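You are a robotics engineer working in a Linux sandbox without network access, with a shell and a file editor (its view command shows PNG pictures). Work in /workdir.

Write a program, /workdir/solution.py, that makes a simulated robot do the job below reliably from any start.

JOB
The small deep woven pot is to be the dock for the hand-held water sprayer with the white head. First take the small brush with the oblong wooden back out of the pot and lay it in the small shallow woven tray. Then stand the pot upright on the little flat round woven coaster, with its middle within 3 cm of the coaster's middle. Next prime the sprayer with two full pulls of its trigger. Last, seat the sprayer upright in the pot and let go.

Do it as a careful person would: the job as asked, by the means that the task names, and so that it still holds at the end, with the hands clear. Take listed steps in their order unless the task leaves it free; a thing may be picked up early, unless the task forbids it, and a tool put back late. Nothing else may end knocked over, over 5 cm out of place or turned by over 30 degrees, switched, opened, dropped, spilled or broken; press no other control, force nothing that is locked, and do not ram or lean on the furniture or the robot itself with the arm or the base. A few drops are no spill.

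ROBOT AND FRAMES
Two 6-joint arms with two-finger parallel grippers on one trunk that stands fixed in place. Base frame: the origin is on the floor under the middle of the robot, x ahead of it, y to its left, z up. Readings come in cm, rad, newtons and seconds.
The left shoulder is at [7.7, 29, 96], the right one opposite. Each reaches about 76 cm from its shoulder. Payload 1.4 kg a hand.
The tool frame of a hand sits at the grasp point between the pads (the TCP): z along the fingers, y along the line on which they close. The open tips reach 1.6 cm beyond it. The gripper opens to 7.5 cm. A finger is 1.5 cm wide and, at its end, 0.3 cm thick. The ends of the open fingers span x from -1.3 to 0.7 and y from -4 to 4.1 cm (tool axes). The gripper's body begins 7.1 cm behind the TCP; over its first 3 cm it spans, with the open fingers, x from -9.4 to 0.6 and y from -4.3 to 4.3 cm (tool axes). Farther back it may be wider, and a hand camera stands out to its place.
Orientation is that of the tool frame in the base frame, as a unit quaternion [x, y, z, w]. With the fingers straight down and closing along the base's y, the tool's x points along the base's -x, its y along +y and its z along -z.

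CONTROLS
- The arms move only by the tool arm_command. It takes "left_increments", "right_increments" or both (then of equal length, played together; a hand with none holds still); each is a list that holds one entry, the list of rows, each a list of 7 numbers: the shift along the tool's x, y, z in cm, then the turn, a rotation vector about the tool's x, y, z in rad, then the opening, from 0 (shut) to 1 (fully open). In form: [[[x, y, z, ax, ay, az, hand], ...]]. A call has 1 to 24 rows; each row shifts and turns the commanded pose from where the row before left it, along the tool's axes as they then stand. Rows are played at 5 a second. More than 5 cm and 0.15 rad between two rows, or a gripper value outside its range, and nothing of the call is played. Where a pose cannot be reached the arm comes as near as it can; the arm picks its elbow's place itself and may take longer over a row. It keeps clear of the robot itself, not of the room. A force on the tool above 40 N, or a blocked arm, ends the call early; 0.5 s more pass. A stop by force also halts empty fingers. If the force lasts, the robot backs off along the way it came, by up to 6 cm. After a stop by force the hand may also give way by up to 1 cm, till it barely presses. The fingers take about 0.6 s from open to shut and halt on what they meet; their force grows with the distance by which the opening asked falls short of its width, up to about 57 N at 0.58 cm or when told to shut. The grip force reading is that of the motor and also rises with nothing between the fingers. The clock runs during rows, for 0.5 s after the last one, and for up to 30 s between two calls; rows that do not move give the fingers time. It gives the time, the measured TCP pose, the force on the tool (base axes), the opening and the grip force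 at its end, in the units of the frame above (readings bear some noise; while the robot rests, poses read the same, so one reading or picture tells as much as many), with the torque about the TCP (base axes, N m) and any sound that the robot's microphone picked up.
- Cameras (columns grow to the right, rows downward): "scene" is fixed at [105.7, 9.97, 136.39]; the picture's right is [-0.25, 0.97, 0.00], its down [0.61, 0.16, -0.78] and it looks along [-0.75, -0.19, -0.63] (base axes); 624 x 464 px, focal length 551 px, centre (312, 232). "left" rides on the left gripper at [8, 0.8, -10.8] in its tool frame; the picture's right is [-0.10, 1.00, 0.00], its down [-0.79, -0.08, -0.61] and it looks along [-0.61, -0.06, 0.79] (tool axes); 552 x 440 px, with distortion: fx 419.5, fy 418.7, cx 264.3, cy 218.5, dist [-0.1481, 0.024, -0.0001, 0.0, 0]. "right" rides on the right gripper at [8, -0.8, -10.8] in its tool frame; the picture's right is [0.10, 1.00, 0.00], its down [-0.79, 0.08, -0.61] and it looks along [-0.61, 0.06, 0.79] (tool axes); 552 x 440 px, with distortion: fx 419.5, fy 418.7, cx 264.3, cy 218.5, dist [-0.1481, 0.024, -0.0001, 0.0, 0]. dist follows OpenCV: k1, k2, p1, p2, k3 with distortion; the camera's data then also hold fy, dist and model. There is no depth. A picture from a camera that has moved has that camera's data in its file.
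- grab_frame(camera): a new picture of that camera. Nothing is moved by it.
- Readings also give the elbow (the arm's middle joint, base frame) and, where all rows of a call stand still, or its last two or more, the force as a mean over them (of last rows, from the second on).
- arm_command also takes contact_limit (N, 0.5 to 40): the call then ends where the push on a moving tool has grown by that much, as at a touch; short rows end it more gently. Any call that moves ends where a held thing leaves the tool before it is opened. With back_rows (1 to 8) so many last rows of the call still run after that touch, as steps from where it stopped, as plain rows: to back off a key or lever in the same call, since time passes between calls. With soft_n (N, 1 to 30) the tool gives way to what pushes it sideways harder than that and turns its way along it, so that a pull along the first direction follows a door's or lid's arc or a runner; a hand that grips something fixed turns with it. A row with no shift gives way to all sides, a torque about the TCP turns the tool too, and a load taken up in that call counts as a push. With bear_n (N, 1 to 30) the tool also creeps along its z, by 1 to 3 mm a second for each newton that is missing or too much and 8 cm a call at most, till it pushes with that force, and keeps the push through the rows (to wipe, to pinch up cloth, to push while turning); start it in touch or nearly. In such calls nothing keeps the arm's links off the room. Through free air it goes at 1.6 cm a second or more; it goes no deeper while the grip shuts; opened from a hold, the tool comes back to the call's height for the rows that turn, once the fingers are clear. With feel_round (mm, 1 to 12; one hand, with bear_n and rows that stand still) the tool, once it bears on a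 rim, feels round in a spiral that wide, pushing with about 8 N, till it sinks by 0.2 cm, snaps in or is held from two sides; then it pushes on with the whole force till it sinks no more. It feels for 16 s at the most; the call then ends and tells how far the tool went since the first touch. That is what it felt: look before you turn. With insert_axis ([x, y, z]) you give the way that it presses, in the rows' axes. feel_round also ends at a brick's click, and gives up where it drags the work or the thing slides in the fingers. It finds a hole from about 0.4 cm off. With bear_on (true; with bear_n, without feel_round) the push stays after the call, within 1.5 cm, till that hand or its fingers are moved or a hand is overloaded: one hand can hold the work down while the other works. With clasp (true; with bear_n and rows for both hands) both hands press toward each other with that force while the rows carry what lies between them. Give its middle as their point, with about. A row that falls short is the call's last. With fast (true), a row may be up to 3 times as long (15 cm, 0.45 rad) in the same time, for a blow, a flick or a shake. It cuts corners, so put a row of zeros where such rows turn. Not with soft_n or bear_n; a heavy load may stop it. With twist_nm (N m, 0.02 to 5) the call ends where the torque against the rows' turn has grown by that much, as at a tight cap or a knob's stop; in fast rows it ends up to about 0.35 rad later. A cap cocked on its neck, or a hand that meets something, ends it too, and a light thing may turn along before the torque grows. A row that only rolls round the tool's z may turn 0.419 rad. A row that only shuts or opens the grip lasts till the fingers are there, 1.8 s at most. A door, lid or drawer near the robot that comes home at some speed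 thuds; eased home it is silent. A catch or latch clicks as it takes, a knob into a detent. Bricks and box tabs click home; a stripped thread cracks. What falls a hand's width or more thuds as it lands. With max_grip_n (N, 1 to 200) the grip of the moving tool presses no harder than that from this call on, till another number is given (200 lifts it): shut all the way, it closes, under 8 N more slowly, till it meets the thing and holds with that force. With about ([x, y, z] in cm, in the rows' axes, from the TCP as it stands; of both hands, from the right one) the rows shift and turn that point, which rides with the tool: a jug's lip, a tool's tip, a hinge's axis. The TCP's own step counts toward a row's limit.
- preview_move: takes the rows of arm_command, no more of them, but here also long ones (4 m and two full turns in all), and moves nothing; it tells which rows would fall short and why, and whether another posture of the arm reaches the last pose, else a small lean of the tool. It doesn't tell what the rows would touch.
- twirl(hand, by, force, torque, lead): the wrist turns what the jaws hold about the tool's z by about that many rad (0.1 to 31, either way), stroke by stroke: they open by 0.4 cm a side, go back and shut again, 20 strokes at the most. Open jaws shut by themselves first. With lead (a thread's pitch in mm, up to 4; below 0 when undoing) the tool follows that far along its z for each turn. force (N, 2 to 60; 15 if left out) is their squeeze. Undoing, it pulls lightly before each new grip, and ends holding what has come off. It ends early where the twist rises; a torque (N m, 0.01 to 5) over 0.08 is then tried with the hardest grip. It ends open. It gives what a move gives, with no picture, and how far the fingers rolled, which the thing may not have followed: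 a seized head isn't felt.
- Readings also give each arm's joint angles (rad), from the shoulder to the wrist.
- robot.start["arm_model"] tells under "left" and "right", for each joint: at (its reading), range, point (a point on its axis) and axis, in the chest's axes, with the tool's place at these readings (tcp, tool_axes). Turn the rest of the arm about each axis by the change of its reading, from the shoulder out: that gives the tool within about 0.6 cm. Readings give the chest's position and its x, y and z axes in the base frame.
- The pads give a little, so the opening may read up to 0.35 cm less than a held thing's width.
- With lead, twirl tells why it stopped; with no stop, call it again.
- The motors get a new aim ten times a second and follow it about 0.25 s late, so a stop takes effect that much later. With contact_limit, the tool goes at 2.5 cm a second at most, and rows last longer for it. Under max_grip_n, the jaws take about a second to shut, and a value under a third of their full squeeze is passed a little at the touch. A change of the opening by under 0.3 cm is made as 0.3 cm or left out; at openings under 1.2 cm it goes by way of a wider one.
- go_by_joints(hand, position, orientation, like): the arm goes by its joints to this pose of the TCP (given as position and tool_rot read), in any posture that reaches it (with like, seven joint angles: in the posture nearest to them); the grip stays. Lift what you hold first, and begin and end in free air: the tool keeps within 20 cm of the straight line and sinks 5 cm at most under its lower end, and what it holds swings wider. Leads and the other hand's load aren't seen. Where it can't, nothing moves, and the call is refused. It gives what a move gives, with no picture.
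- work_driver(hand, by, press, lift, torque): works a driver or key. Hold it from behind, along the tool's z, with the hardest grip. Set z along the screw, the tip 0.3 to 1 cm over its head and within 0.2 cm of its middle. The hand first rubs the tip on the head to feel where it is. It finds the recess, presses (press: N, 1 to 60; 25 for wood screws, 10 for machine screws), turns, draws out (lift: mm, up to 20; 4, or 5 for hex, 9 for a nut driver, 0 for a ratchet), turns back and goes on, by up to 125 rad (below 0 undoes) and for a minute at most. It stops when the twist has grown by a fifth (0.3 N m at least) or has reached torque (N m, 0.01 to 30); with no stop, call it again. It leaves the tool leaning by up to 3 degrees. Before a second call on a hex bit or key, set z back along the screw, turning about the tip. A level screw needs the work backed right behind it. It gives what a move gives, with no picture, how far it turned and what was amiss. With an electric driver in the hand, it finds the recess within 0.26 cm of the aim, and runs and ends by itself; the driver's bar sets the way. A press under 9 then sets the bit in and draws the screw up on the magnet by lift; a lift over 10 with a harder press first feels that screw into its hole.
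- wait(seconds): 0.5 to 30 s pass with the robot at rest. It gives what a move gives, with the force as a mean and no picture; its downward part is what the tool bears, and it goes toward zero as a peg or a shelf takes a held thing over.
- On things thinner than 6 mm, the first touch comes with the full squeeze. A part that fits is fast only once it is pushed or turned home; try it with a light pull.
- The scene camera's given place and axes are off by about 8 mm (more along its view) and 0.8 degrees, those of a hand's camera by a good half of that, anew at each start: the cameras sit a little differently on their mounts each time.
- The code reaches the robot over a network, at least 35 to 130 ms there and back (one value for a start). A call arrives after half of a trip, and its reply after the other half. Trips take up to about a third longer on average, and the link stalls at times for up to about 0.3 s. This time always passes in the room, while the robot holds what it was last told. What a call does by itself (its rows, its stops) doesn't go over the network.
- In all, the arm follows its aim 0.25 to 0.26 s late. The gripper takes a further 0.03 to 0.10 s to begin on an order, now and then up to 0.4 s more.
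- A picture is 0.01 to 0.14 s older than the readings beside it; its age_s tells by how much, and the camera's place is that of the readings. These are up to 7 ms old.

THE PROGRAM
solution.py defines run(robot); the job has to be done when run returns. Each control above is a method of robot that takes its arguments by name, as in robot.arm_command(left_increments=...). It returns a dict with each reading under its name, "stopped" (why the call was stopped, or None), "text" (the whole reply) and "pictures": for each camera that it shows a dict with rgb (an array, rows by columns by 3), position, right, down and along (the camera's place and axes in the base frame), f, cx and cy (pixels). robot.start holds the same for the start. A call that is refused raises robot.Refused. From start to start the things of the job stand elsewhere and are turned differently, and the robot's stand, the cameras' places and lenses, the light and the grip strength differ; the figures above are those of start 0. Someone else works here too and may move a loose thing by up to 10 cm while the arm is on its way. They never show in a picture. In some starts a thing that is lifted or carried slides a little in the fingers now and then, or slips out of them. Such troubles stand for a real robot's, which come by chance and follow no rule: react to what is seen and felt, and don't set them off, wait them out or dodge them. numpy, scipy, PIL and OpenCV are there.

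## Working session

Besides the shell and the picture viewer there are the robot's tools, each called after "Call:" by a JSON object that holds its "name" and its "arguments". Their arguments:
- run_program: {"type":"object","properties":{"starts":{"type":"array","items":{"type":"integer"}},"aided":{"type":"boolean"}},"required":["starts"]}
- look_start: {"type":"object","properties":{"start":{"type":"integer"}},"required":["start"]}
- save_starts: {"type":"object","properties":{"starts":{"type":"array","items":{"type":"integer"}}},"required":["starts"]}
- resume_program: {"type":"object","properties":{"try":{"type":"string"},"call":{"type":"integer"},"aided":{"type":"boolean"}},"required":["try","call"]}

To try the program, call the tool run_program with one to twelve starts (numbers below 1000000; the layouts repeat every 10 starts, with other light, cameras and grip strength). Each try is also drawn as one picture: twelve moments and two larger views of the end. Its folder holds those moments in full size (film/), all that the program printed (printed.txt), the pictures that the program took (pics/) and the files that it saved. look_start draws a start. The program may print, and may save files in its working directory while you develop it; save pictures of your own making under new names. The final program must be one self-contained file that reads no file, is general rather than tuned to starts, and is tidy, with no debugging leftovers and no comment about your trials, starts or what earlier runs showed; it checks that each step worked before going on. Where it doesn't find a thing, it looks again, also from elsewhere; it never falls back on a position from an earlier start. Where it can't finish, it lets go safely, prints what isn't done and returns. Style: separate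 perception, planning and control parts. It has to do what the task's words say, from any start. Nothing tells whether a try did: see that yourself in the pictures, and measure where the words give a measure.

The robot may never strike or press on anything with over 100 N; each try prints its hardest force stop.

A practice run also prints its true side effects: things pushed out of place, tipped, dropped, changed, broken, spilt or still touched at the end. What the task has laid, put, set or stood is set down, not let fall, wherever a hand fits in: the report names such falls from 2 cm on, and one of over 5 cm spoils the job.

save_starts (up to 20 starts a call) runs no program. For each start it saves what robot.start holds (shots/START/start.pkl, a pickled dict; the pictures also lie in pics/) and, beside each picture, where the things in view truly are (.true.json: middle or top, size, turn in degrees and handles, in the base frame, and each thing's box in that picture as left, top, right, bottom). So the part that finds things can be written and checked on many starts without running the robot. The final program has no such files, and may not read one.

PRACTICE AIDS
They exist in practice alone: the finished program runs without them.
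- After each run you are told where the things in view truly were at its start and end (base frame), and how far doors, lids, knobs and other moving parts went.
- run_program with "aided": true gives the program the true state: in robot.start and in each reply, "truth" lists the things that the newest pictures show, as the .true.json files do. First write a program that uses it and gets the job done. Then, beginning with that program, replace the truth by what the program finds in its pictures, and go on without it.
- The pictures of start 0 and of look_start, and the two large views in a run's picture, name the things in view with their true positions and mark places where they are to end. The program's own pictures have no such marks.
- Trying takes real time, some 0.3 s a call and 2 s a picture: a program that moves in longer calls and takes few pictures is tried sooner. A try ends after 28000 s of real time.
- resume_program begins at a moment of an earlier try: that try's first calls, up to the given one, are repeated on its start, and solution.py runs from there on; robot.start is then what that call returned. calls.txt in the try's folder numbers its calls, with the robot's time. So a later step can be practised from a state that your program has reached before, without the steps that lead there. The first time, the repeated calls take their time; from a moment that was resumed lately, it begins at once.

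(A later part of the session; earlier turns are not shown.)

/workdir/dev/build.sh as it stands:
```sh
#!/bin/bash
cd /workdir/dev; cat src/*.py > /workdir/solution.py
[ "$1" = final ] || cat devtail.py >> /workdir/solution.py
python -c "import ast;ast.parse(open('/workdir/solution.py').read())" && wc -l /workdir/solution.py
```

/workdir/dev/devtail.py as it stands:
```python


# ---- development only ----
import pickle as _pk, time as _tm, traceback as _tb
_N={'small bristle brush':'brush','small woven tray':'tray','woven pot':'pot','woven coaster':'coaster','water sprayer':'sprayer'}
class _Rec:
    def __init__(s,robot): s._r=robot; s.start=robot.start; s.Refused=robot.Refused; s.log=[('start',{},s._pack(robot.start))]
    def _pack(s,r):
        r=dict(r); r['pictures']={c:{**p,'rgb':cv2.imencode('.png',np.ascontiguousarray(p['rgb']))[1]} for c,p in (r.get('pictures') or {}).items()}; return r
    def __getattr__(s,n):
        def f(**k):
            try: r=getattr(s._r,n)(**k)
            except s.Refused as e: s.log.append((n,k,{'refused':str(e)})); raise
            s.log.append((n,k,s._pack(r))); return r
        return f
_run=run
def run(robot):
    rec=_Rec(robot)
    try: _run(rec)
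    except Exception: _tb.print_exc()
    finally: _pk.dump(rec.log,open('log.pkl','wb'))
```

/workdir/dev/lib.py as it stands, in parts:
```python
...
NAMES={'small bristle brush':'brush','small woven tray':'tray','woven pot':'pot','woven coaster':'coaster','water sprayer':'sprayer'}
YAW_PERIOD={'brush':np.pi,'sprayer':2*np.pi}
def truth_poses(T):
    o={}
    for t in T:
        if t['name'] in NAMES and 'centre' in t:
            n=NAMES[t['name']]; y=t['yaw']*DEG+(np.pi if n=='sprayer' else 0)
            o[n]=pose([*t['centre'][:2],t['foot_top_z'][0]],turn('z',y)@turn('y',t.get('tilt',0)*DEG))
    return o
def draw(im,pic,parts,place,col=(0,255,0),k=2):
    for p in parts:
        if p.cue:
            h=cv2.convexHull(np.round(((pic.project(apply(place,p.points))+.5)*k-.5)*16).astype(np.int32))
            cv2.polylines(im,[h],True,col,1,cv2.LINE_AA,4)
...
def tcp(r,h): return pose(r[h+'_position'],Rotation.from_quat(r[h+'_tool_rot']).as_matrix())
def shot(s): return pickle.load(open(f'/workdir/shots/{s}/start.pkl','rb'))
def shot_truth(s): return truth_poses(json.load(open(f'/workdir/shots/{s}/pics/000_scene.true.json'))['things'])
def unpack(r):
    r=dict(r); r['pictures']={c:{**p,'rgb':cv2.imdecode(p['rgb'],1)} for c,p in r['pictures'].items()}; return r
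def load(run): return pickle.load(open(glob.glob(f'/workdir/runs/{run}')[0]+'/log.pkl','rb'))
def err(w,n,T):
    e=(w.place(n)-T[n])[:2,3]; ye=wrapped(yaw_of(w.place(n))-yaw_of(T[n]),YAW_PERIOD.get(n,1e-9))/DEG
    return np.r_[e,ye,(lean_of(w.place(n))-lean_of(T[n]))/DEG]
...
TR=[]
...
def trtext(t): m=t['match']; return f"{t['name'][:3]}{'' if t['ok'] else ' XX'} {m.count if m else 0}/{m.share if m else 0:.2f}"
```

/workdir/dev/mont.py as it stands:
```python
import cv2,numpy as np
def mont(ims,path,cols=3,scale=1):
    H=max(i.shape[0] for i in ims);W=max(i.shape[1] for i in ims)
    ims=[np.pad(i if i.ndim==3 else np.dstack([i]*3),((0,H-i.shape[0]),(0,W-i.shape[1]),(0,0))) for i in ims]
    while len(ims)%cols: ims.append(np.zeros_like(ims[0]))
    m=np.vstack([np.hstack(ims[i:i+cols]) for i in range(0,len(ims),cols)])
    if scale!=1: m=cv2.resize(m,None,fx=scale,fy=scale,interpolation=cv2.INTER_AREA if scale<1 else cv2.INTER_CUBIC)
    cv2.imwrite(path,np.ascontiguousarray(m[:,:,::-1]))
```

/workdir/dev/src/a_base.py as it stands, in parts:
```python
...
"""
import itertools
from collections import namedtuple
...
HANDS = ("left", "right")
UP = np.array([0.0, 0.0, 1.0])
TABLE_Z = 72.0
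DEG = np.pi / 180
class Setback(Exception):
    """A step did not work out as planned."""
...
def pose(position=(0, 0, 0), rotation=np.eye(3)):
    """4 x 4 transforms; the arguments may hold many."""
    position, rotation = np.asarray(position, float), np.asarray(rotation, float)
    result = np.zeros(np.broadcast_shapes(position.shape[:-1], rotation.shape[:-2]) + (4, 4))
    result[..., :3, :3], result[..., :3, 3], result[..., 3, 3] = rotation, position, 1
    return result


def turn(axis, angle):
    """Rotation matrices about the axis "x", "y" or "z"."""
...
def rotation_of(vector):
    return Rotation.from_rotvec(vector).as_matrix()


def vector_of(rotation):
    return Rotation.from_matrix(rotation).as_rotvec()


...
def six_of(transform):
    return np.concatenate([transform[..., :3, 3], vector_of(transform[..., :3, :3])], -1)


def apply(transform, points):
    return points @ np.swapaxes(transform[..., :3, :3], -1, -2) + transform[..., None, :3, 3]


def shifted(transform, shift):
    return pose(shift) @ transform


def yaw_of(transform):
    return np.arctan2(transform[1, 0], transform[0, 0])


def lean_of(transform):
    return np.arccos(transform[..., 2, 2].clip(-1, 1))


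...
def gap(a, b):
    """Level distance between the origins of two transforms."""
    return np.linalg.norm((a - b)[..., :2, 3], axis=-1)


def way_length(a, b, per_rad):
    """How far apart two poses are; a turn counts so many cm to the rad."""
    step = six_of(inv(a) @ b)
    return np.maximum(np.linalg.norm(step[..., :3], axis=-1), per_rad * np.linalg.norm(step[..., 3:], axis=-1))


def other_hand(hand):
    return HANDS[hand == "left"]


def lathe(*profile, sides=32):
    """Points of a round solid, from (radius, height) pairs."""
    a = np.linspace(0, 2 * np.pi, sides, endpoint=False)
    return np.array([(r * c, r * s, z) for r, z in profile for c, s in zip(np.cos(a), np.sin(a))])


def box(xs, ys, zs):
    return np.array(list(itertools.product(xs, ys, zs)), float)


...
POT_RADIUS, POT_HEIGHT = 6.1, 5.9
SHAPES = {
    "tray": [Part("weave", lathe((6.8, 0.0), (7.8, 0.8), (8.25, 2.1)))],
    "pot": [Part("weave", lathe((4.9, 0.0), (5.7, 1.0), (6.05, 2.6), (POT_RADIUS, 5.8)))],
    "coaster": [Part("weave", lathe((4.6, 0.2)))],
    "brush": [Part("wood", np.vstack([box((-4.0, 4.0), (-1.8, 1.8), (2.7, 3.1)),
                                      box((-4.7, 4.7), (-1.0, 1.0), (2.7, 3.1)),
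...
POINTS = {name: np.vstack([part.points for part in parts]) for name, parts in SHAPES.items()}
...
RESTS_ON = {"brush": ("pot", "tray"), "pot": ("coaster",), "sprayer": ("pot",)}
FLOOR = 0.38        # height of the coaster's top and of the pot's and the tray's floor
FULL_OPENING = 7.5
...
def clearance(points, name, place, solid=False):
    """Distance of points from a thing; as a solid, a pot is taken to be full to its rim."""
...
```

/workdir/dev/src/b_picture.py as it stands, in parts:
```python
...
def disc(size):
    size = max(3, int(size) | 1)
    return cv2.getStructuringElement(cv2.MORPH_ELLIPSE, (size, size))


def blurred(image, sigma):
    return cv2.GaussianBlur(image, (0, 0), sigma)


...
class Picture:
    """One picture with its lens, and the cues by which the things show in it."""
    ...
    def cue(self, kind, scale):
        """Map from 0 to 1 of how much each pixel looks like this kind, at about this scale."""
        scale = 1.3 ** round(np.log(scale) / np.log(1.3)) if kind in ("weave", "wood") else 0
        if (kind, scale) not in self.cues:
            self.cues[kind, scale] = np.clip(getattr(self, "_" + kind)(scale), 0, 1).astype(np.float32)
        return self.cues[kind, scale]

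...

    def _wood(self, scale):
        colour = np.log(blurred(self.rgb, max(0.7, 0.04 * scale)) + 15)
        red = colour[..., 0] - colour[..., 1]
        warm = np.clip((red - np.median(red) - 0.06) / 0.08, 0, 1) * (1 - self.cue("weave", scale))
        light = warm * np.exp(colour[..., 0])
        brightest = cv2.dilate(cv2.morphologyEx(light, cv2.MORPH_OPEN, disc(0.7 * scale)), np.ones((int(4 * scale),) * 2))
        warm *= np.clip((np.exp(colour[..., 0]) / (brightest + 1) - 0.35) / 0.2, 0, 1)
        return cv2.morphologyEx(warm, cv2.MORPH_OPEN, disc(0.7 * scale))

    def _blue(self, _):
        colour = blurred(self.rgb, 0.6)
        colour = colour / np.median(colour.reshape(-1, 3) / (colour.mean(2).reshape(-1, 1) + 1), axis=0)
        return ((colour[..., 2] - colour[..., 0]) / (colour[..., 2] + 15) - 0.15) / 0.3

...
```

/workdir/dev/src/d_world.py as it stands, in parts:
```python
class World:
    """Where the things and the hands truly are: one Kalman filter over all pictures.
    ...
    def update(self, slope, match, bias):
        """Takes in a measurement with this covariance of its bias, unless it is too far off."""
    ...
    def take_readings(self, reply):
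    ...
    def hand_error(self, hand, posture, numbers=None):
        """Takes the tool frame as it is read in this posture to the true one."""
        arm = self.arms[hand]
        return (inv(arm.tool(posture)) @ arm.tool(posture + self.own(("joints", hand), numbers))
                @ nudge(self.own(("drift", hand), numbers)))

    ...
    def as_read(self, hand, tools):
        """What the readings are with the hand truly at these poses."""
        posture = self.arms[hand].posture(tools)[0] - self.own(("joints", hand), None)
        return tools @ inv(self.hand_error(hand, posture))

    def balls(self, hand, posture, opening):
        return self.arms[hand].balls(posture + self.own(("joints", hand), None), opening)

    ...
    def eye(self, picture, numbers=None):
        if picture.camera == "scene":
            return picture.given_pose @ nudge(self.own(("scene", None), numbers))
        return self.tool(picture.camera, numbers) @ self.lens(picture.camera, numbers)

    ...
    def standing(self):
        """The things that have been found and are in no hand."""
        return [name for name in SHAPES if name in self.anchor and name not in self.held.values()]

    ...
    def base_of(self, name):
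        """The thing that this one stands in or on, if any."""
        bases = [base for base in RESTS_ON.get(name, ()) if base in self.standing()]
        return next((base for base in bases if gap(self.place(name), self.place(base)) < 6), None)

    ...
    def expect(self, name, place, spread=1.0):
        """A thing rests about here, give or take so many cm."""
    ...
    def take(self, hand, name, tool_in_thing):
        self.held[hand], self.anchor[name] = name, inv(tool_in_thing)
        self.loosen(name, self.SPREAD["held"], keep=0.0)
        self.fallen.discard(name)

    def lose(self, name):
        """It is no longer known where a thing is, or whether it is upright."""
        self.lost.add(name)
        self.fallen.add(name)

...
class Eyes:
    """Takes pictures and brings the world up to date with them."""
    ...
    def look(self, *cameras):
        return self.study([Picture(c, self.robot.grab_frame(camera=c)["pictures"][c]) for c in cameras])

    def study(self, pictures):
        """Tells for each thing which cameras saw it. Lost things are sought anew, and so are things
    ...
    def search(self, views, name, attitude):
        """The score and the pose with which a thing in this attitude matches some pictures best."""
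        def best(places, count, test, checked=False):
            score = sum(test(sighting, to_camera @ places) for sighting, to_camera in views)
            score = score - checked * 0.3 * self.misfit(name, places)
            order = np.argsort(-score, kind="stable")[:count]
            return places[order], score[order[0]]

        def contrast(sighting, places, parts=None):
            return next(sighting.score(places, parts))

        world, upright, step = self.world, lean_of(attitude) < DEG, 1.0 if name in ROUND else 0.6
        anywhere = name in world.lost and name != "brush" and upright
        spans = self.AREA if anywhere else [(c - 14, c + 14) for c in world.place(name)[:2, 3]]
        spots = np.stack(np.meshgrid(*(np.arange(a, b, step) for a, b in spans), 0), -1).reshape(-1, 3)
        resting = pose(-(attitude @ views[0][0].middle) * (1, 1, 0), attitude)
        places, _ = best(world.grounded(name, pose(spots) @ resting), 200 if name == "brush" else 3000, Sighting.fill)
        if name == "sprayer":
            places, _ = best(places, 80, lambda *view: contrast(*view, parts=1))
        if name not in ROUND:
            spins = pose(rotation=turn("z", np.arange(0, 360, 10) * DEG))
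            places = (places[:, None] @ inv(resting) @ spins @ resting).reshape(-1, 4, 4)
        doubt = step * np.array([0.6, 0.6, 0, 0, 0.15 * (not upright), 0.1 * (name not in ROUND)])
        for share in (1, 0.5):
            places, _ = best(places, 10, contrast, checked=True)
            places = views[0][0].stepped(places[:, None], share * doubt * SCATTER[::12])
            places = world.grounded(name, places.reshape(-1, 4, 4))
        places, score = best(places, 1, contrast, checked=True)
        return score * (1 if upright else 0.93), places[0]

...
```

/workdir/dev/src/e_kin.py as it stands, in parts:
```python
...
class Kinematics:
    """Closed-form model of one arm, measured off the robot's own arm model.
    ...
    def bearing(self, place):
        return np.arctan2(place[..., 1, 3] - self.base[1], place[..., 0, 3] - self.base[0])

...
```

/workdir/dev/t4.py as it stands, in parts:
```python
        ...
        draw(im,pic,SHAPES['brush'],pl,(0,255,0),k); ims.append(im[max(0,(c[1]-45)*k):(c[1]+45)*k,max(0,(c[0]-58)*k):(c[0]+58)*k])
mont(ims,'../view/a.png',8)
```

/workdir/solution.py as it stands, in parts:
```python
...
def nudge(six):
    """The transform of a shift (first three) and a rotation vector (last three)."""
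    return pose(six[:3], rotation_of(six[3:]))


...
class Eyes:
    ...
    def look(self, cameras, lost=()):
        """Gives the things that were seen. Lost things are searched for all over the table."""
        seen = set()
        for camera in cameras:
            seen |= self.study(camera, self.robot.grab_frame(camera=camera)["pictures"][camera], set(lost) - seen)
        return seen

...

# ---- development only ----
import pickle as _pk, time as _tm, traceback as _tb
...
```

```bash
cd /workdir/dev; python - <<'E'
s=open('src/b_picture.py').read()
a=s.index('    def _wood('); b=s.index('    def _blue(')
s=s[:a]+'''    def _wood(self, scale):
        colour = np.log(blurred(self.rgb, max(0.7, 0.04 * scale)) + 15)
        red, yellow = (tint - np.median(tint) for tint in (colour[..., 0] - colour[..., 1], colour[..., 1] - colour[..., 2]))
        warm = np.minimum((red - 0.06) / 0.08, (0.7 - yellow) / 0.15).clip(0, 1) * (1 - self.cue("weave", scale))
        light = np.exp(colour[..., 0])
        brightest = cv2.dilate(cv2.morphologyEx(warm * light, cv2.MORPH_OPEN, disc(0.7 * scale)), np.ones((int(4 * scale),) * 2))
        warm *= ((light / (brightest + 1) - 0.35) / 0.2).clip(0, 1)
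        return cv2.morphologyEx(warm, cv2.MORPH_OPEN, disc(0.7 * scale))

'''+s[b:]
open('src/b_picture.py','w').write(s)
s=open('src/d_world.py').read()
s=s.replace('''        spans = self.AREA if anywhere else [(c - 14, c + 14) for c in world.place(name)[:2, 3]]
''','''        radius = 4 if name == "brush" and name not in world.fallen else 14
        spans = self.AREA if anywhere else [(c - radius, c + radius) for c in world.place(name)[:2, 3]]
''')
open('src/d_world.py','w').write(s)
E
cat > src/f_plan.py <<'E'


def aimed(azimuth, tilt):
    """Orientation of a tool with a level closing axis; the tilt counts from straight down."""
    return turn("z", azimuth) @ turn("y", -tilt) @ np.diag([-1.0, 1.0, -1.0])


# How a thing is taken, in the thing's frame: the tool as it comes, and once the thing has settled
# between the pads; the way out; the opening to come with; the openings that tell of a good hold;
# how awkward the grip is.
Grip = namedtuple("Grip", "tool held way opening widths cost")


def way_out(tool, upward):
    way = upward * UP - tool[:3, 2]
    return way / np.linalg.norm(way)


def brush_grips():
    """Across the wooden back, with the wedge of the fingers about upright."""
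    for azimuth, tilt, lean in itertools.product((0, 180), range(0, 61, 10), range(-24, 25, 8)):
        held = pose(2.5 * UP, aimed(azimuth * DEG, tilt * DEG))
        tool = pose(2.5 * UP, turn("x", lean * DEG) @ held[:3, :3])
        yield Grip(tool, held, way_out(tool, 1.2), 6.0, (2.6, 4.4), (lean / 10) ** 2 + ((tilt - 26) / 15) ** 2)


def pot_grips():
    """A pinch of the wall, with one finger inside."""
    for azimuth, side, tilt in itertools.product(range(0, 360, 15), (-1, 1), (25, 35, 45, 53, 60)):
        tool = pose(rotation=turn("z", azimuth * DEG)) @ pose((0.4, side * 5.8, 4.9), aimed(0, tilt * DEG))
        yield Grip(tool, tool, way_out(tool, 0.5), 4.4, (0.12, 1.8), ((tilt - 35) / 15) ** 2)


def sprayer_grips():
    """On the collar, clear of the trigger."""
    for azimuth, tilt in itertools.product(range(-80, 81, 10), (50, 62, 75, 82, 90)):
        if tilt >= 75 or abs(azimuth) <= 20:
            tool = pose(15.2 * UP, aimed(azimuth * DEG, tilt * DEG))
            way = -np.array([np.cos(azimuth * DEG), np.sin(azimuth * DEG), 0])
            opening = 6.5 if abs(azimuth) <= 40 else 4.9
            yield Grip(tool, tool, way, opening, (2.9, 4.1), (azimuth / 70) ** 2 + ((tilt - 80) / 12) ** 2)


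def trigger_grips():
    """From the side: one finger behind the collar, the other before the trigger."""
    for side, tilt in itertools.product((-1, 1), (78, 84, 90)):
        tool = pose((1.4, -0.3 * side, 15.2), aimed(side * np.pi / 2, tilt * DEG))
        yield Grip(tool, tool, np.array([0, -side, 0]), FULL_OPENING, (4.6, 6.5), ((tilt - 88) / 8) ** 2)


GRIPS = {"brush": list(brush_grips()), "pot": list(pot_grips()), "sprayer": list(sprayer_grips()),
         "trigger": list(trigger_grips())}
STAND_OFF = 9.0
Choice = namedtuple("Choice", "cost hand grip")


class Planner:
    """Chooses hands, grips and ways by reach and by the room left to everything else."""

    HALF_WIDTH = 54                             # of the space that the arms keep to
    MIDDLE = np.array([50.0, 0.0, TABLE_Z])     # of the space that both hands reach

    def __init__(self, world):
        self.world = world
        self.failed = []        # (hand, tool pose) of the grips that did not work out

    # ---- room and reach ----

    def room(self, hand, postures, opening, taken=None, other_posture=None):
        """Least distance from the arm to anything.

        The fingers may meet a thing that is to be taken, and come close to what that rests on.
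        """
        world, other = self.world, other_hand(hand)
        centres, radii = world.balls(hand, postures, opening)
        is_finger = np.arange(len(radii)) < 2 * len(Kinematics.FINGER)
        room = np.minimum(centres[..., 2] - TABLE_Z + 2.5 * is_finger, self.HALF_WIDTH - np.abs(centres[..., 1]))
        # Things that are not part of the job may stand to either side of those that are.
        sides = [world.place(name)[1, 3] for name in world.standing()] + [-26, 26]
        inside = np.minimum(centres[..., 1] - min(sides), max(sides) - centres[..., 1]) + 14
        room = np.minimum(room, np.maximum(inside, centres[..., 2] - TABLE_Z - 11))
        for name in world.standing():
            distance = clearance(centres, name, world.place(name)) - radii
            if name == taken:
                distance = distance + 99 * is_finger
            elif name in RESTS_ON.get(taken, ()):
                distance = np.where(is_finger, 2 * distance + 1.5, distance)
            room = np.minimum(room, distance + radii)
        posture = world.posture[other] if other_posture is None else other_posture
        for centre, radius in list(zip(*world.balls(other, posture, FULL_OPENING)))[::2]:
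            room = np.minimum(room, np.linalg.norm(centres - centre, axis=-1) - radius - 3)
        return (room - radii).min(-1)

    def posture(self, hand, tools):
        return self.world.arms[hand].posture(self.world.as_read(hand, tools))

    def cost(self, hand, tools, opening, taken):
        """How bad each set of tool poses (the last axis) is, with the other hand at rest."""
        postures, slack = self.posture(hand, tools)
        cost, reached = np.full(slack.shape[:-1], np.inf), slack.min(-1) > 0
        if reached.any():
            rest = self.posture(other_hand(hand), self.rest(other_hand(hand), self.MIDDLE))[0]
            room = self.room(hand, postures[reached], opening, taken, rest).min(-1)
            cost[reached] = (1.5 * (2.5 - slack[reached].min(-1)).clip(0) ** 2 + (3.5 - room).clip(0) ** 2
                             + 0.4 * (postures[reached][..., 4:] ** 2).sum(-1).mean(-1) + np.where(room > 0, 0, np.inf))
        return cost

    # ---- grips and goals ----

    def rest(self, hand, watched):
        """A pose out of the other hand's way, with this point in its camera's view."""
        base = self.world.arms[hand].base
        position = np.array([base[0] + 24, 1.15 * base[1], TABLE_Z + 25])
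        ahead = (watched - position)[:2]
        tilt = np.arctan2(np.linalg.norm(ahead) + 12, position[2] + 6 - watched[2]) - 26 * DEG
        azimuth = np.arctan2(ahead[1], ahead[0])
        return pose(position, aimed(np.clip(azimuth, -60 * DEG, 60 * DEG), np.clip(tilt, 10 * DEG, 45 * DEG)))

    def reach_cost(self, hand, name, place, grips, lift):
        """The cost of coming to each grip on a thing at each of these places, and of lifting it."""
        tools = place[..., None, :, :] @ np.array([grip.tool for grip in grips])
        ways = (place[..., None, :3, :3] @ np.array([grip.way for grip in grips])[..., None])[..., 0]
        keys = [shifted(tools, distance * ways) for distance in (0, 2, 4.5, STAND_OFF)] + [shifted(tools, lift * UP)]
        return self.cost(hand, np.stack(keys, -3), grips[0].opening, name)

    def choices(self, name, grips, lift=0.0):
        """All ways to grip a thing where it is, best first; grips like those that failed come later."""
        place, result = self.world.place(name), []
        tools = place @ np.array([grip.tool for grip in grips])
        for hand in HANDS:
            costs = self.reach_cost(hand, name, place, grips, lift) + [grip.cost for grip in grips]
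            costs += sum(4 * np.exp(-(way_length(tool, tools, 12) / 6) ** 2) for h, tool in self.failed if h == hand)
            result += [Choice(cost, hand, grip) for cost, grip in zip(costs, grips) if np.isfinite(cost)]
        return sorted(result, key=lambda choice: choice.cost)

    def goals(self, name, base):
        """Poses in which a thing may be put down on a base, and their costs."""
        middle = self.world.place(base)[:3, 3] + FLOOR * UP
        offsets = np.vstack([(0, 0, 0), lathe(*[(r, 0) for r in {"pot": (0.8, 1.6)}.get(name, (0.6,))], sides=8)])
        turns = np.arange(-150, 151, 10) * DEG
        places = pose((middle + offsets)[:, None], turn("z", yaw_of(self.world.place(name)) + turns))
        return places.reshape(-1, 4, 4), (2.5 * (offsets ** 2).sum(1)[:, None] + 0.6 * turns ** 2).ravel()

    def parking(self, name):
        """Poses in which a thing stands free on the table, handy for what comes next, and their costs."""
        world = self.world
        spots = self.MIDDLE + box(np.arange(-12, 13, 4), np.arange(-20, 21, 4), (0,))
        room = np.min([clearance(spots, other, world.place(other), solid=True) for other in world.standing()], axis=0)
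        places = pose(spots[room > 10][:, None], turn("z", np.arange(0, 360, 30) * DEG)).reshape(-1, 4, 4)
        costs = 0.15 * gap(places, pose(self.MIDDLE))
        if name == "sprayer":
            costs += np.min([self.reach_cost(h, name, places, GRIPS["trigger"], 0).min(-1) for h in HANDS], axis=0).clip(0, 20)
        return places, costs

    def best_goal(self, hand, name, grip, goals):
        places, costs = goals
        costs = costs + self.reach_cost(hand, name, places, [grip._replace(tool=grip.held)], self.lift(name))[:, 0]
        return costs.min(initial=np.inf), places[np.argmin(costs)] if len(costs) else None

    def lift(self, name):
        return POT_HEIGHT + 2 if "pot" in RESTS_ON[name] else 3.0

    def transfer(self, name, goals):
        """The hand and grip with which a thing is best taken to one of these goals, if there are any."""
        best = None
        for choice in self.choices(name, GRIPS[name], self.lift(name)):
            if best is None or choice.cost < best.cost:
                cost = choice.cost + self.best_goal(choice.hand, name, choice.grip, goals)[0]
                if cost < (best.cost if best else np.inf):
                    best = choice._replace(cost=cost)
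        return best

    # ---- ways ----

    def transit(self, hand, tool):
        """Tool poses that take an empty hand to a pose by its joints, clear of everything."""
        world, arm = self.world, self.world.arms[hand]

        def detours(end):
            back = -np.array([np.cos(arm.bearing(end)), np.sin(arm.bearing(end)), 0])
            shifts = np.array([up * UP + inward * back for up, inward in ((8, 0), (16, 5), (5, 10), (14, 18))])
            postures = self.posture(hand, shifted(end, shifts))[0].clip(*(arm.limits + (0.1, -0.1)).T)
            return [[]] + [[posture] for posture in postures]

        start, goal, best = world.posture[hand], self.posture(hand, tool)[0], (np.inf,)
        middles = ([], [self.posture(hand, self.rest(hand, self.MIDDLE))[0]])
        for middle, leave, arrive in itertools.product(middles, detours(world.tool(hand)), detours(tool)):
            knots = np.array([start, *leave, *middle, *arrive, goal])
            way = np.r_[0, np.cumsum(np.linalg.norm(np.diff(knots, axis=0) * (45, 45, 30, 20, 15, 10), axis=1))]
            if way[-1] / 100 < best[0]:
                samples = np.linspace(0, way[-1], int(way[-1] / 2.5) + 2)
                postures = np.stack([np.interp(samples, way, column) for column in knots.T], -1)
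                room = self.room(hand, postures, FULL_OPENING)
                wanted = np.minimum(room[0] + 0.15 * samples, room[-1] + 0.15 * samples[::-1]).clip(None, 5)
                lack = (wanted - room).max()
                best = min(best, (way[-1] / 100 + lack, lack, postures), key=lambda option: option[0])
        if best[1] > 3.5:
            raise Setback("there is no free way for the arm")
        return list(arm.tool(best[2][1:]) @ world.hand_error(hand, best[2][1:]))

    def heights(self, name, places):
        """How far each pose of a load on its way has to be raised to clear the table and all things."""
        lifts = np.arange(-8, 26, 0.5)
        points = apply(places, POINTS[name][::3] if len(POINTS[name]) > 60 else POINTS[name])
        points = points + lifts[:, None, None, None] * UP
        free = points[..., 2].min(-1) > TABLE_Z + FLOOR + 2
        for other in self.world.standing():
            room = clearance(points, other, self.world.place(other), solid=True).min(-1)
            ends = room[lifts == 0][0, [0, -1]]
            free &= room > min([2.2, *ends[ends > 0.7] - 0.2])
        return lifts[len(lifts) - np.argmin(np.vstack([free[::-1], 0 * free[:1]]), axis=0).clip(1)]

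    def carry(self, hand, goal):
        """Tool poses that take the load straight up, and then to just above a goal."""
        world, name = self.world, self.world.held[hand]
        start, end = world.tool(hand), goal @ inv(world.place(name)) @ world.tool(hand)
        shares = np.linspace(0, 1, int(way_length(start, end, 8) / 1.5) + 6)[:, None]
        across = np.cross(UP, (end - start)[:3, 3])
        rotations = start[:3, :3] @ rotation_of(shares * vector_of(start[:3, :3].T @ end[:3, :3]))
        best = (np.inf, None)
        for bow in (0, -0.2, 0.2, -0.45, 0.45, -0.8, 0.8):
            if 2 * abs(bow) + 0.3 * (max(start[2, 3], end[2, 3]) - TABLE_Z) > best[0]:
                break
            spots = start[:3, 3] + shares * (end - start)[:3, 3] + bow * 2 * shares * (1 - shares) * across
            needed = spots[:, 2] + self.heights(name, pose(spots, rotations) @ inv(end) @ goal)
            for extra in (0, 4, 10):
                heights = needed + extra * (4 * shares * (1 - shares))[:, 0] ** 0.5
                spots[:, 2] = (heights - 1.5 * np.linalg.norm(spots[:, None, :2] - spots[:, :2], axis=-1)).max(1)
                postures, slack = self.posture(hand, pose(spots, rotations))
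                room = self.room(hand, postures, world.opening[hand]).min()
                cost = 0.3 * (spots[:, 2].max() - TABLE_Z) + 2 * abs(bow) + max(0, 3 - room) ** 2 + max(0, 1 - slack.min()) ** 2
                if room > 0 and slack.min() > -1.5 and cost < best[0]:
                    best = (cost, list(pose(spots, rotations)))
        if best[1] is None:
            raise Setback(f"there is no free way for the {name}")
        return best[1]
E
cat > src/g_control.py <<'E'


# ======================================================================================
# Control
# ======================================================================================

class Hands:
    """Moves the arms. Goals are true poses; the hands' errors are taken off here.

    The joints are soft, so every call starts from the measured pose. While a hand is loaded, its
    command has to lead that pose by centimetres; this lead is kept track of.
    """

    ROW_TURN = 0.12

    def __init__(self, robot, world):
        self.robot, self.world = robot, world
        self.asked = dict.fromkeys(HANDS, 1.0)
        self.lead = dict.fromkeys(HANDS, np.eye(4))
        self.heard = ""

    def led(self, hand, read):
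        """The command that takes the hand to this pose: the lead's shift is in the base's axes."""
        return pose(read[:3, 3] + self.lead[hand][:3, 3], read[:3, :3] @ self.lead[hand][:3, :3])

    def send(self, hand, commands):
        """Plays one row for each of these commanded poses; tells whether all were in reach."""
        last, rows = self.led(hand, self.world.read[hand]), []
        for command in commands:
            rows.append([*six_of(inv(last) @ command).tolist(), self.asked[hand]])
            last = command
        reply = self.robot.arm_command(**{hand + "_increments": [rows]})
        self.world.take_readings(reply)
        self.heard = str(reply.get("heard", ""))
        read, short = self.world.read[hand], "out of reach" in reply["text"]
        if hand not in self.world.held or reply["stopped"]:
            self.lead[hand] = np.eye(4)
        elif not short:
            self.lead[hand] = pose((last - read)[:3, 3], read[:3, :3].T @ last[:3, :3])
        if reply["stopped"]:
            raise Setback(f"the {hand} arm was {reply['stopped']}")
        return not short

    def divided(self, start, ends, step):
        """Poses along straight lines through the ends, at most a row apart."""
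        poses = []
        for end in ends:
            count = int(way_length(start, end, step / self.ROW_TURN) / step) + 1
            spin = vector_of(start[:3, :3].T @ end[:3, :3])
            poses += [pose((start + share * (end - start))[:3, 3], start[:3, :3] @ rotation_of(share * spin))
                      for share in np.arange(1, count + 1) / count]
            start = end
        return poses

    def follow(self, hand, tools, step, per_call=18):
        """Goes through these poses by at most this many cm a row; tells whether all were in reach."""
        way = self.divided(self.world.read[hand], self.world.as_read(hand, np.array(tools)), step)
        while way:
            part = self.divided(self.world.read[hand], way[:per_call], 1.1 * step)[:24]
            if not self.send(hand, [self.led(hand, read) for read in part]):
                return False
            way = way[per_call:]
        return True

    def miss(self, hand, tool, height_counts=1.0):
        now = self.world.tool(hand)
        return way_length(now, shifted(tool, (1 - height_counts) * (now - tool)[2, 3] * UP), 12)

    def settle(self, hand, tool, within, step=1.5, tries=3, height_counts=0.6):
        """Goes to a pose, and makes up for what the soft joints leave undone."""
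        for _ in range(tries):
            if self.miss(hand, tool, height_counts) > within:
                self.follow(hand, [tool], step)

    def set_opening(self, hand, opening, rows=2):
        """Opens or shuts the fingers, and gives the opening that they come to."""
        self.asked[hand] = float(opening / FULL_OPENING)
        self.send(hand, rows * [self.led(hand, self.world.read[hand])])
        return self.world.opening[hand]

    def take_weight(self, hand, height=2.0):
        """Lifts in short steps, so that the hand stays level while the load comes on it."""
        top = shifted(self.world.tool(hand), height * UP)
        for _ in range(7):
            left = (top - self.world.tool(hand))[2, 3]
            if left > 0.5:
                self.follow(hand, [shifted(top, min(0, 1.5 - left) * UP)], 0.8)

    def touch_down(self, hand, depth):
        """Lowers the load until it stands, and lets the ground take its weight over."""
        lowest = self.world.tool(hand)[2, 3] - depth
        for _ in range(int(depth / 0.4) + 1):
            before = self.world.tool(hand)
            self.follow(hand, [shifted(before, -0.7 * UP)], 0.4)
            if not lowest < self.world.tool(hand)[2, 3] < before[2, 3] - 0.2:
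                break
        read = self.world.read[hand]
        self.send(hand, self.divided(self.led(hand, read), [shifted(read, -0.2 * UP)], 0.8)[:24])


class Skills:
    """Looking, taking and putting down, each with its own checks."""

    SWEEP = ((55, 0), (42, -22), (42, 22), (68, -22), (68, 22))

    def __init__(self, robot):
        self.robot, self.world = robot, World(robot.start)
        self.eyes, self.planner = Eyes(robot, self.world), Planner(self.world)
        self.hands = Hands(robot, self.world)
        self.exits = {}         # for a hand that is among the things: its way out
        self.grip = None        # of the thing that is held
        self.origin = None      # where that was taken from

    # ---- looking ----

    def go(self, hand, tool):
        if not any(self.hands.follow(hand, self.planner.transit(hand, tool), 4.0) for _ in range(3)):
            raise Setback(f"the {hand} arm falls short")

    def watch(self, hand, point):
        tool = self.planner.rest(hand, point)
        if self.hands.miss(hand, tool) > 3:
            self.go(hand, tool)

    def find(self, *names):
        """Makes sure that these things have just been seen, if need be from other places."""
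        world, idle = self.world, [hand for hand in HANDS if hand not in self.exits]
        seen = self.eyes.look("scene", *(HANDS if world.lost & set(names) else ()))
        missing = [name for name in names if not seen[name]]
        near = [world.place(name)[:3, 3] for name in missing if name in world.anchor]
        for count, spot in enumerate(near + [np.array([x, y, TABLE_Z]) for x, y in self.SWEEP]):
            if not missing:
                return
            for name in missing * (count == len(near)):
                world.lose(name)
            for hand in idle:
                self.watch(hand, spot)
            seen = self.eyes.look("scene", *HANDS)
            missing = [name for name in missing if not seen[name]]
        if missing:
            raise Setback("can't find the " + " or the ".join(missing))

    # ---- taking ----

    def reach(self, hand, name, grip, within):
        """Brings the open fingers round a thing; the hand's own camera has to see it on the way."""
        world, hands, planned = self.world, self.hands, self.world.place(name)

        def aim(distance):
            return world.place(name) @ shifted(grip.tool, distance * grip.way)

        self.watch(other_hand(hand), planned[:3, 3])
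        self.go(hand, aim(STAND_OFF))
        hands.set_opening(hand, grip.opening)
        self.exits[hand] = [aim(STAND_OFF)]
        views = 0
        for distance in (STAND_OFF, 5.5, 3.2):
            hands.settle(hand, aim(distance), 0.5, tries=2)
            seen = distance < STAND_OFF and hand in self.eyes.look(hand)[name]
            seen = seen or hand in self.eyes.look("scene", hand)[name]
            views += seen
            if way_length(planned, world.place(name), 12) > 4:
                raise Setback(f"the {name} is not where it was")
            if not seen and (views < 2 if distance < 5 else distance < STAND_OFF and not views):
                raise Setback(f"the {hand} camera does not show the {name}")
        hands.settle(hand, aim(3.2), within)
        hands.settle(hand, aim(0), within, step=0.8)
        self.exits[hand] = [aim(STAND_OFF / 2), aim(STAND_OFF)]
        if hands.miss(hand, aim(0), 0.6) > within + 0.7:
            raise Setback(f"the fingers do not get round the {name}")

    def leave(self, hand):
        if hand in self.exits:
            self.hands.follow(hand, self.exits.pop(hand), 1.5)

    def holds(self, hand):
        return self.grip.widths[0] < self.world.opening[hand] < self.grip.widths[1]

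    def pick(self, hand, name, grip):
        world = self.world
        self.planner.failed.append((hand, world.place(name) @ grip.tool))
        self.reach(hand, name, grip, 0.4)
        hold = grip.held.copy()
        hold[2, 3] = (inv(world.place(name)) @ world.tool(hand))[2, 3]
        self.grip, self.origin = grip._replace(held=hold), world.place(name)
        self.hands.set_opening(hand, 0)
        if not self.holds(hand):
            self.hands.set_opening(hand, grip.opening, rows=4)
            world.expect(name, world.place(name))
            raise Setback(f"the fingers missed the {name}")
        self.planner.failed.pop()
        world.take(hand, name, hold)
        self.hands.take_weight(hand)

    # ---- putting down ----

    def put(self, hand, goals_now):
        """Carries the load over the best of its goals, looks where that is now, and sets it down."""
        world, hands, name = self.world, self.hands, self.world.held[hand]
        for _ in range(4):
            goals = goals_now()
            cost, goal = self.planner.best_goal(hand, name, self.grip, goals)
            if np.isinf(cost):
                raise Setback(f"the {name} can't be put down there")
            way = self.planner.carry(hand, goal)
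            hands.follow(hand, way, 1.8, per_call=5)
            if not self.holds(hand):
                raise Setback(f"the {name} has slipped")
            self.eyes.look("scene", hand, other_hand(hand))
            shift = (goals_now()[0][0] - goals[0][0])[:3, 3]
            if np.linalg.norm(shift) < 1.5:
                break
        else:
            raise Setback(f"the place for the {name} keeps moving")
        tool = shifted(goal, shift) @ inv(world.place(name)) @ world.tool(hand)
        hands.settle(hand, shifted(tool, (way[-1] - tool)[2, 3] * UP), 0.4, height_counts=0.2)
        if gap(tool, world.tool(hand)) > 1.5:
            raise Setback(f"the {name} does not get over its place")
        hands.follow(hand, [shifted(tool, 1.2 * UP)], 1.0)
        hands.follow(hand, [shifted(tool, 0.5 * UP)], 0.8)
        hands.touch_down(hand, 2.5)
        self.release(hand)

    def release(self, hand):
        way = self.world.place(self.world.held[hand])[:3, :3] @ self.grip.way
        self.world.release(hand)
        self.exits[hand] = [shifted(self.world.tool(hand), STAND_OFF * way)]
        self.hands.set_opening(hand, self.grip.opening, rows=4)
        self.leave(hand)

    def set_aside(self, hand):
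        """Frees a hand after a setback: what it still holds is put down, where it came from if possible."""
        world, name = self.world, self.world.held[hand]
        back = self.origin[None], np.zeros(1)
        for goals in (back, self.planner.parking(name)):
            if self.holds(hand) and hand in world.held:
                with self.tolerance(f"Putting the {name} aside"):
                    self.put(hand, lambda: goals)
        if hand in world.held:
            if self.holds(hand):
                self.hands.touch_down(hand, world.place(name)[2, 3] - TABLE_Z + 1)
            world.lose(name)
            self.release(hand)

    @contextlib.contextmanager
    def tolerance(self, doing):
        try:
            yield
        except (Setback, self.robot.Refused) as trouble:
            print(f"{doing}: {trouble}")

    def let_go(self):
        """Empties the hands and draws them back."""
        for hand in HANDS:
            with self.tolerance("Letting go"):
                if hand in self.world.held:
                    self.set_aside(hand)
                self.leave(hand)

    def withdraw(self):
        for hand in HANDS:
            with self.tolerance("Withdrawing"):
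                self.watch(hand, self.planner.MIDDLE)


# ======================================================================================
# The job
# ======================================================================================

class Job(Skills):
    """Does whichever step is the first that the pictures do not show as done."""

    ROUNDS = 18
    ON_TARGET = {"brush": 3.8, "pot": 2.4, "sprayer": 2.5}      # cm from the base's middle

    def __init__(self, robot):
        super().__init__(robot)
        self.pulls = 0

    def run(self):
        for cameras in (["scene"], HANDS):
            self.eyes.study([Picture(camera, self.robot.start["pictures"][camera]) for camera in cameras])
        for _ in range(self.ROUNDS):
            text, step = (self.steps_left() or [("check the result", self.check)])[0]
            with self.tolerance(f"Trying to {text}"):
                if step() and not self.steps_left():
                    print("The job is done.")
                    return
            self.let_go()
        self.withdraw()
        print("Not done: " + "; ".join([text for text, _ in self.steps_left()] or ["check the result"]))

    def rests(self, name, base):
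        world = self.world
        return (not world.lost & {name, base} and lean_of(world.place(name)) < 10 * DEG
                and gap(world.place(name), world.place(base)) < self.ON_TARGET[name])

    def steps_left(self):
        steps = [(self.rests("brush", "tray"), "lay the brush in the tray", lambda: self.bring("brush", "tray")),
                 (self.rests("pot", "coaster"), "stand the pot on the coaster", lambda: self.bring("pot", "coaster")),
                 (self.pulls >= 2, "prime the sprayer", self.prime),
                 (self.rests("sprayer", "pot"), "seat the sprayer in the pot", lambda: self.bring("sprayer", "pot"))]
        return [(text, step) for done, text, step in steps if not done]

    def check(self):
        """Takes a last look with the hands clear."""
        self.withdraw()
        self.find("tray", "brush", "pot", "sprayer")
        return True

    def move(self, name, goals_now):
        """Takes a thing to one of its goals; tells whether a hand can do that."""
        choice = self.planner.transfer(name, goals_now())
        if choice:
            self.pick(choice.hand, name, choice.grip)
            self.put(choice.hand, goals_now)
            self.eyes.look(choice.hand)
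            self.find(name)
        return bool(choice)

    def park(self, name):
        goals = self.planner.parking(name)
        if not self.move(name, lambda: goals):
            raise Setback(f"no hand can take the {name}")

    def bring(self, name, base):
        world = self.world
        covered = base == "coaster" and not world.lost & {name, base} and world.base_of(name) == base
        self.find(name, *[base] * (not covered))
        if self.rests(name, base):
            return
        if name == "pot" and "sprayer" in world.anchor and world.base_of("sprayer") == "pot":
            self.park("sprayer")
        elif not self.move(name, lambda: self.planner.goals(name, base)):
            self.park(name)

    def prime(self):
        self.find("sprayer")
        choices = self.planner.choices("sprayer", GRIPS["trigger"])
        if not choices:
            return self.park("sprayer")
        _, hand, grip = choices[0]
        self.planner.failed.append((hand, self.world.place("sprayer") @ grip.tool))
        self.reach(hand, "sprayer", grip, 0.25)
        self.world.expect("sprayer", self.world.place("sprayer"))
        while self.pulls < 2:
            width = self.hands.set_opening(hand, 0, rows=4)
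            pulled = "click" in self.hands.heard and grip.widths[0] < width < grip.widths[1]
            self.pulls += pulled
            self.hands.set_opening(hand, FULL_OPENING, rows=8)
            if not pulled:
                raise Setback("the trigger was not pulled all the way")
        self.planner.failed.pop()


def run(robot):
    Job(robot).run()
E
sed -i 's/^import itertools/import contextlib\nimport itertools/' src/a_base.py
cat > t8.py <<'E'
from lib import *
for s in range(10):
    d=shot(s); T=shot_truth(s); w=World(d); P=Planner(w); o=f'{s}'; t0=time.time()
    for n in SHAPES: w.expect(n,T[n])
    def desc(g,pl): t=pl@g.tool; return f"az{np.arctan2(-t[0,1],t[1,1])/DEG:4.0f} t{np.arccos(-t[2,2])/DEG:3.0f}"
    for n,b in (('brush','tray'),('pot','coaster'),('prime',0),('sprayer','pot')):
        if n=='prime':
            c,h,g=P.choices('sprayer',GRIPS['trigger'])[0]; o+=f' | prime {c:.1f} {h[0]} {desc(g,w.place("sprayer"))}'; continue
        ch=P.transfer(n,P.goals(n,b))
        if ch is None: o+=f' | {n} NONE'; w.expect(n,w.place(b)); continue
        c,h,g=ch; c2,goal=P.best_goal(h,n,g,P.goals(n,b))
        o+=f' | {n[:3]} {c:.1f} {h[0]} {desc(g,w.place(n))} > {desc(g,goal)} off{gap(goal,w.place(b)):.1f}'
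        for hh,t in ((h,w.place(n)@g.held),(other_hand(h),P.rest(other_hand(h),P.MIDDLE))): w.read[hh]=t; w.posture[hh]=w.arms[hh].posture(t)[0]
        w.take(h,n,g.held); w.opening[h]=3
        try: way=np.array(P.carry(h,goal)); z=way[:,2,3]-72-g.held[2,3]; o+=f' z{z[0]:.1f},{z.max():.1f},{z[-1]:.1f}'
        except Setback as e: o+=str(e)
        w.release(h); w.expect(n,goal)
    print(o,f'{time.time()-t0:.1f}s')
t0=time.time(); g=P.parking('sprayer'); print(len(g[0]),time.time()-t0); ch=P.transfer('sprayer',g); print(ch.cost,ch.hand,time.time()-t0)
E
python t8.py 2>&1 | tail -20
```

```text
0 | bru 1.2 r az  90 t 20 > az  60 t 20 off0.0 z8.4,8.4,4.9 | pot 0.5 r az  30 t 45 > az  20 t 45 off0.0 z2.5,2.7,2.7 | prime 0.5 r az  -0 t 90 | spr 0.6 r az  40 t 82 > az  30 t 82 off0.0 z2.5,8.6,8.6 2.3s
1 | bru 1.3 r az  90 t 20 > az  40 t 20 off0.0 z8.4,8.4,4.9 | pot 0.5 r az  30 t 45 > az  20 t 45 off0.0 z2.5,2.7,2.7 | prime 0.5 r az  -0 t 90 | spr 0.6 r az  40 t 82 > az  30 t 82 off0.0 z2.5,8.6,8.6 2.8s
2 | bru 1.7 r az  90 t 20 > az  40 t 20 off0.0 z8.4,8.4,4.9 | pot 0.5 r az  15 t 45 > az  15 t 45 off0.0 z2.5,2.7,2.7 | prime 0.3 r az  -0 t 90 | spr 0.7 r az  40 t 82 > az  30 t 82 off0.0 z2.5,8.6,8.6 1.8s
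3 | bru 1.6 r az  90 t 20 > az  40 t 20 off0.0 z8.4,8.4,4.9 | pot 3.2 r az  30 t 53 > az  60 t 53 off0.0 z2.5,2.7,2.7 | prime 0.3 r az  -0 t 90 | spr 0.7 r az  40 t 82 > az  30 t 82 off0.0 z2.5,8.8,8.6 2.9s
4 | bru 1.6 r az  90 t 20 > az  40 t 20 off0.0 z8.4,8.4,4.9 | pot 1.5 r az  30 t 45 > az  40 t 45 off0.0 z2.5,2.7,2.7 | prime 0.3 r az  -0 t 90 | spr 0.7 r az  40 t 82 > az  20 t 82 off0.0 z2.5,8.6,8.6 2.4s
5 | bru 2.0 l az -90 t 30 > az -70 t 30 off0.0 z8.4,8.4,4.9 | pot 1.0 l az -30 t 45 > az -60 t 45 off0.0 z2.5,2.7,2.7 | prime 1.6 l az  -0 t 78 | spr 1.2 l az  30 t 82 > az   0 t 82 off0.0 z2.5,8.6,8.6 2.6s
6 | bru 2.6 r az  90 t 30 > az  30 t 30 off0.0 z8.4,8.4,4.9 | pot 21.8 r az  30 t 60 > az  60 t 60 off0.8 z2.5,2.7,2.7 | prime 0.2 l az  -0 t 90 | spr 0.7 r az  40 t 82 > az  30 t 82 off0.0 z2.5,8.7,8.6 2.4s
7 | bru 2.2 r az  90 t 30 > az  50 t 30 off0.0 z8.4,8.4,4.9 | pot 17.9 l az -30 t 60 > az -40 t 60 off0.8 z2.5,2.7,2.7 | prime 0.3 l az  -0 t 84 | spr 0.6 r az  40 t 82 > az  30 t 82 off0.0 z2.7,8.8,8.6 2.9s
8 | bru 1.2 r az  90 t 20 > az  60 t 20 off0.0 z8.4,8.4,4.9 | pot 1.7 l az -45 t 45 > az -55 t 45 off0.0 z2.5,2.7,2.7 | prime 0.9 l az  -0 t 84 | spr 0.6 r az  40 t 82 > az  30 t 82 off0.0 z2.5,8.6,8.6 2.2s
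9 | bru 1.5 r az  90 t 20 > az  40 t 20 off0.0 z8.4,8.4,4.9 | pot 0.5 r az  15 t 45 > az  15 t 45 off0.0 z2.5,2.7,2.7 | prime 0.4 l az  -0 t 84 | spr 0.6 r az  40 t 82 > az  30 t 82 off0.0 z2.5,8.8,8.6 1.9s
480 0.47664380073547363
1.439476604276678 right 1.2754430770874023
```

```bash
cd /workdir/dev; cat > rp.py <<'E'
"""replay a logged run:  rp.py RUN [-v] [-r lo,hi] [-p call,call,...] [-f (follow the log even if the code differs)]"""
import sys,os,glob
run_=sys.argv[1]
if '-n' not in sys.argv:
    d=f'/tmp/src_{run_}'; os.makedirs(d,exist_ok=True); open(d+'/a.py','w').write(open(f'/workdir/runs/{run_}/solution.py').read().split('# ---- development only')[0]); os.environ['SRC']=d
from lib import *
import inspect
V='-v' in sys.argv
PICS=[int(x) for x in sys.argv[sys.argv.index('-p')+1].split(',')] if '-p' in sys.argv else []
LO,HI=[int(x) for x in sys.argv[sys.argv.index('-r')+1].split(',')] if '-r' in sys.argv else (0,max(PICS)+3 if PICS else 9999)
L=load(run_)
class End(BaseException): pass
class R:
    class Refused(Exception): pass
    def __init__(s): s.start=unpack(L[0][2]); s.i=0; s.T=truth_poses(s.start.get('truth',[])); s.calls=[0,0,0]
    def __getattr__(s,n):
        def f(**k):
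            s.i+=1
            if s.i>=len(L) or s.i>HI: raise End
            if L[s.i][0]!=n or (n=='grab_frame' and k!=L[s.i][1]): print('DIVERGED at',s.i,n,L[s.i][0]); raise End
            r=L[s.i][2]; s.calls.append(s.i)
            if 'refused' in r: raise s.Refused(r['refused'])
            s.T.update(truth_poses(r.get('truth') or []))
            if n=='arm_command' and V and s.i>=LO:
                h='left' if 'left_increments' in k else 'right'; rows=np.array(L[s.i][1][h+'_increments'][0]); p=job.world.read[h]
                for row in rows: p=p@nudge(row[:6])
                e=(tcp(r,h)-p)[:3,3]; ang=np.linalg.norm(vector_of(tcp(r,h)[:3,:3]@p[:3,:3].T))/DEG
                fn=[f.function for f in inspect.stack(0)[2:6] if f.function not in ('follow','send','<lambda>','run','<genexpr>','<module>')][:2]
                print(f"{s.i:3d} {h[0]} {'/'.join(fn[::-1])} n{len(rows)} at{np.round(r[h+'_position'],1)} m{np.round(e,1)} {ang:.0f}d o{r[h+'_opening']:.2f} F{np.round(r[h+'_ft_force']).astype(int)}",r['stopped'] or '','REACH' if 'out of reach' in r['text'] else '',r.get('heard',''))
            return unpack(r)
        return f
rob=R(); job=Job(rob); ims=[]
_study=Eyes.study
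def study(self,pics):
    w=self.world; TR.clear(); before={n:w.place(n) for n in w.anchor}; seen=_study(self,pics); o=''
    for p,i in zip(pics,rob.calls[-len(pics):]):
        o+=f' {i}{p.camera[0]}: '+', '.join(trtext(t) for t in TR if t['pic'] is p)
        if i in PICS:
            im=p.rgb.astype(np.uint8)
            for t in TR:
                if t['pic'] is p:
                    draw(im,p,SHAPES[t['name']],t['pre'],(255,0,0),1)
                    if t['match']: draw(im,p,SHAPES[t['name']],t['place'],(0,255,0) if t['ok'] else (255,0,255),1)
            cv2.putText(im,f'{i} {p.camera}',(5,18),0,.6,(255,255,0),2); ims.append(im)
    o+=' ||'
    for n in SHAPES:
        if seen[n] and n in rob.T: e=err(w,n,rob.T); o+=f" {n[:3]}{'*'*(n in w.held.values())}({e[0]:.1f},{e[1]:.1f}"+(f',{e[2]:.0f}d' if n in YAW_PERIOD else '')+(f',t{e[3]:.0f}' if abs(e[3])>2.5 else '')+')'
        if n in before and gap(before[n],w.place(n))>1.5 and rob.i: o+=f' JUMP {n[:3]} {gap(before[n],w.place(n)):.1f}'
    if rob.i>=LO and (V or 'JUMP' in o): print('   ',o)
    return seen
Eyes.study=study
try: job.run()
except End: pass
if ims: mont(ims,'../view/a.png',3)
E
cat > hz.py <<'E'
"""hazards from the truth of aided runs: hz.py GLOB"""
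from lib import *
for d in sorted(glob.glob(f'/workdir/runs/{sys.argv[1]}*')):
    L=pickle.load(open(d+'/log.pkl','rb')); last={}; rel={}; out=[]; held=None
    for i,(n,k,r) in enumerate(L):
        if 'refused' in r: out.append(f'{i} refused '+r['refused'][:100]); continue
        if 'left_position' not in r: continue
        if r.get('stopped'): out.append(f'{i} '+r['stopped'][:70])
        was=held; held=None
        for h in HANDS:
            if r[h+'_finger_force']>20 and .1<r[h+'_opening']<4.3:
                held=(h,'pot' if r[h+'_opening']<1.9 else 'sprayer' if r[h+'_position'][2]>85 and not (was and was[1]=='brush') else 'brush'); held=was if was and was[0]==h else held
        for t in r.get('truth') or []:
            if t['name'] not in NAMES or 'centre' not in t: continue
            nm=NAMES[t['name']]; c=np.array(t['centre'],float); tl=t.get('tilt',0)
            dist=min(np.linalg.norm(tcp(r,h)[:3,3]-c) for h in HANDS)
            if held and held[1]==nm:
                h=held[0]; x=(inv(tcp(r,h))@[*c,1])[:3]
                if nm in rel and (np.linalg.norm(x-rel[nm][0])>.7 or abs(tl-rel[nm][1])>6): out.append(f"{i} {nm} in hand {np.round(x-rel[nm][0],1)} tilt {rel[nm][1]}->{tl} o{r[h+'_opening']} foot {t['foot_top_z'][0]}")
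                rel[nm]=(x,tl)
            else:
                if nm in last and (np.linalg.norm(c-last[nm][0])>1 or abs(tl-last[nm][1])>6): out.append(f"{i} {nm} {'(was held) '*(nm in rel)}moved {np.round(c-last[nm][0],1)} since {last[nm][2]} tilt {last[nm][1]}->{tl} yaw {last[nm][3]}->{t['yaw']} hand {dist:.0f}")
                rel.pop(nm,None)
            last[nm]=(c,tl,i,t['yaw'])
    print(os.path.basename(d),len(L),'calls',*['\n   '+o for o in out[:12]])
E
./build.sh
```

```text
1402 /workdir/solution.py
```

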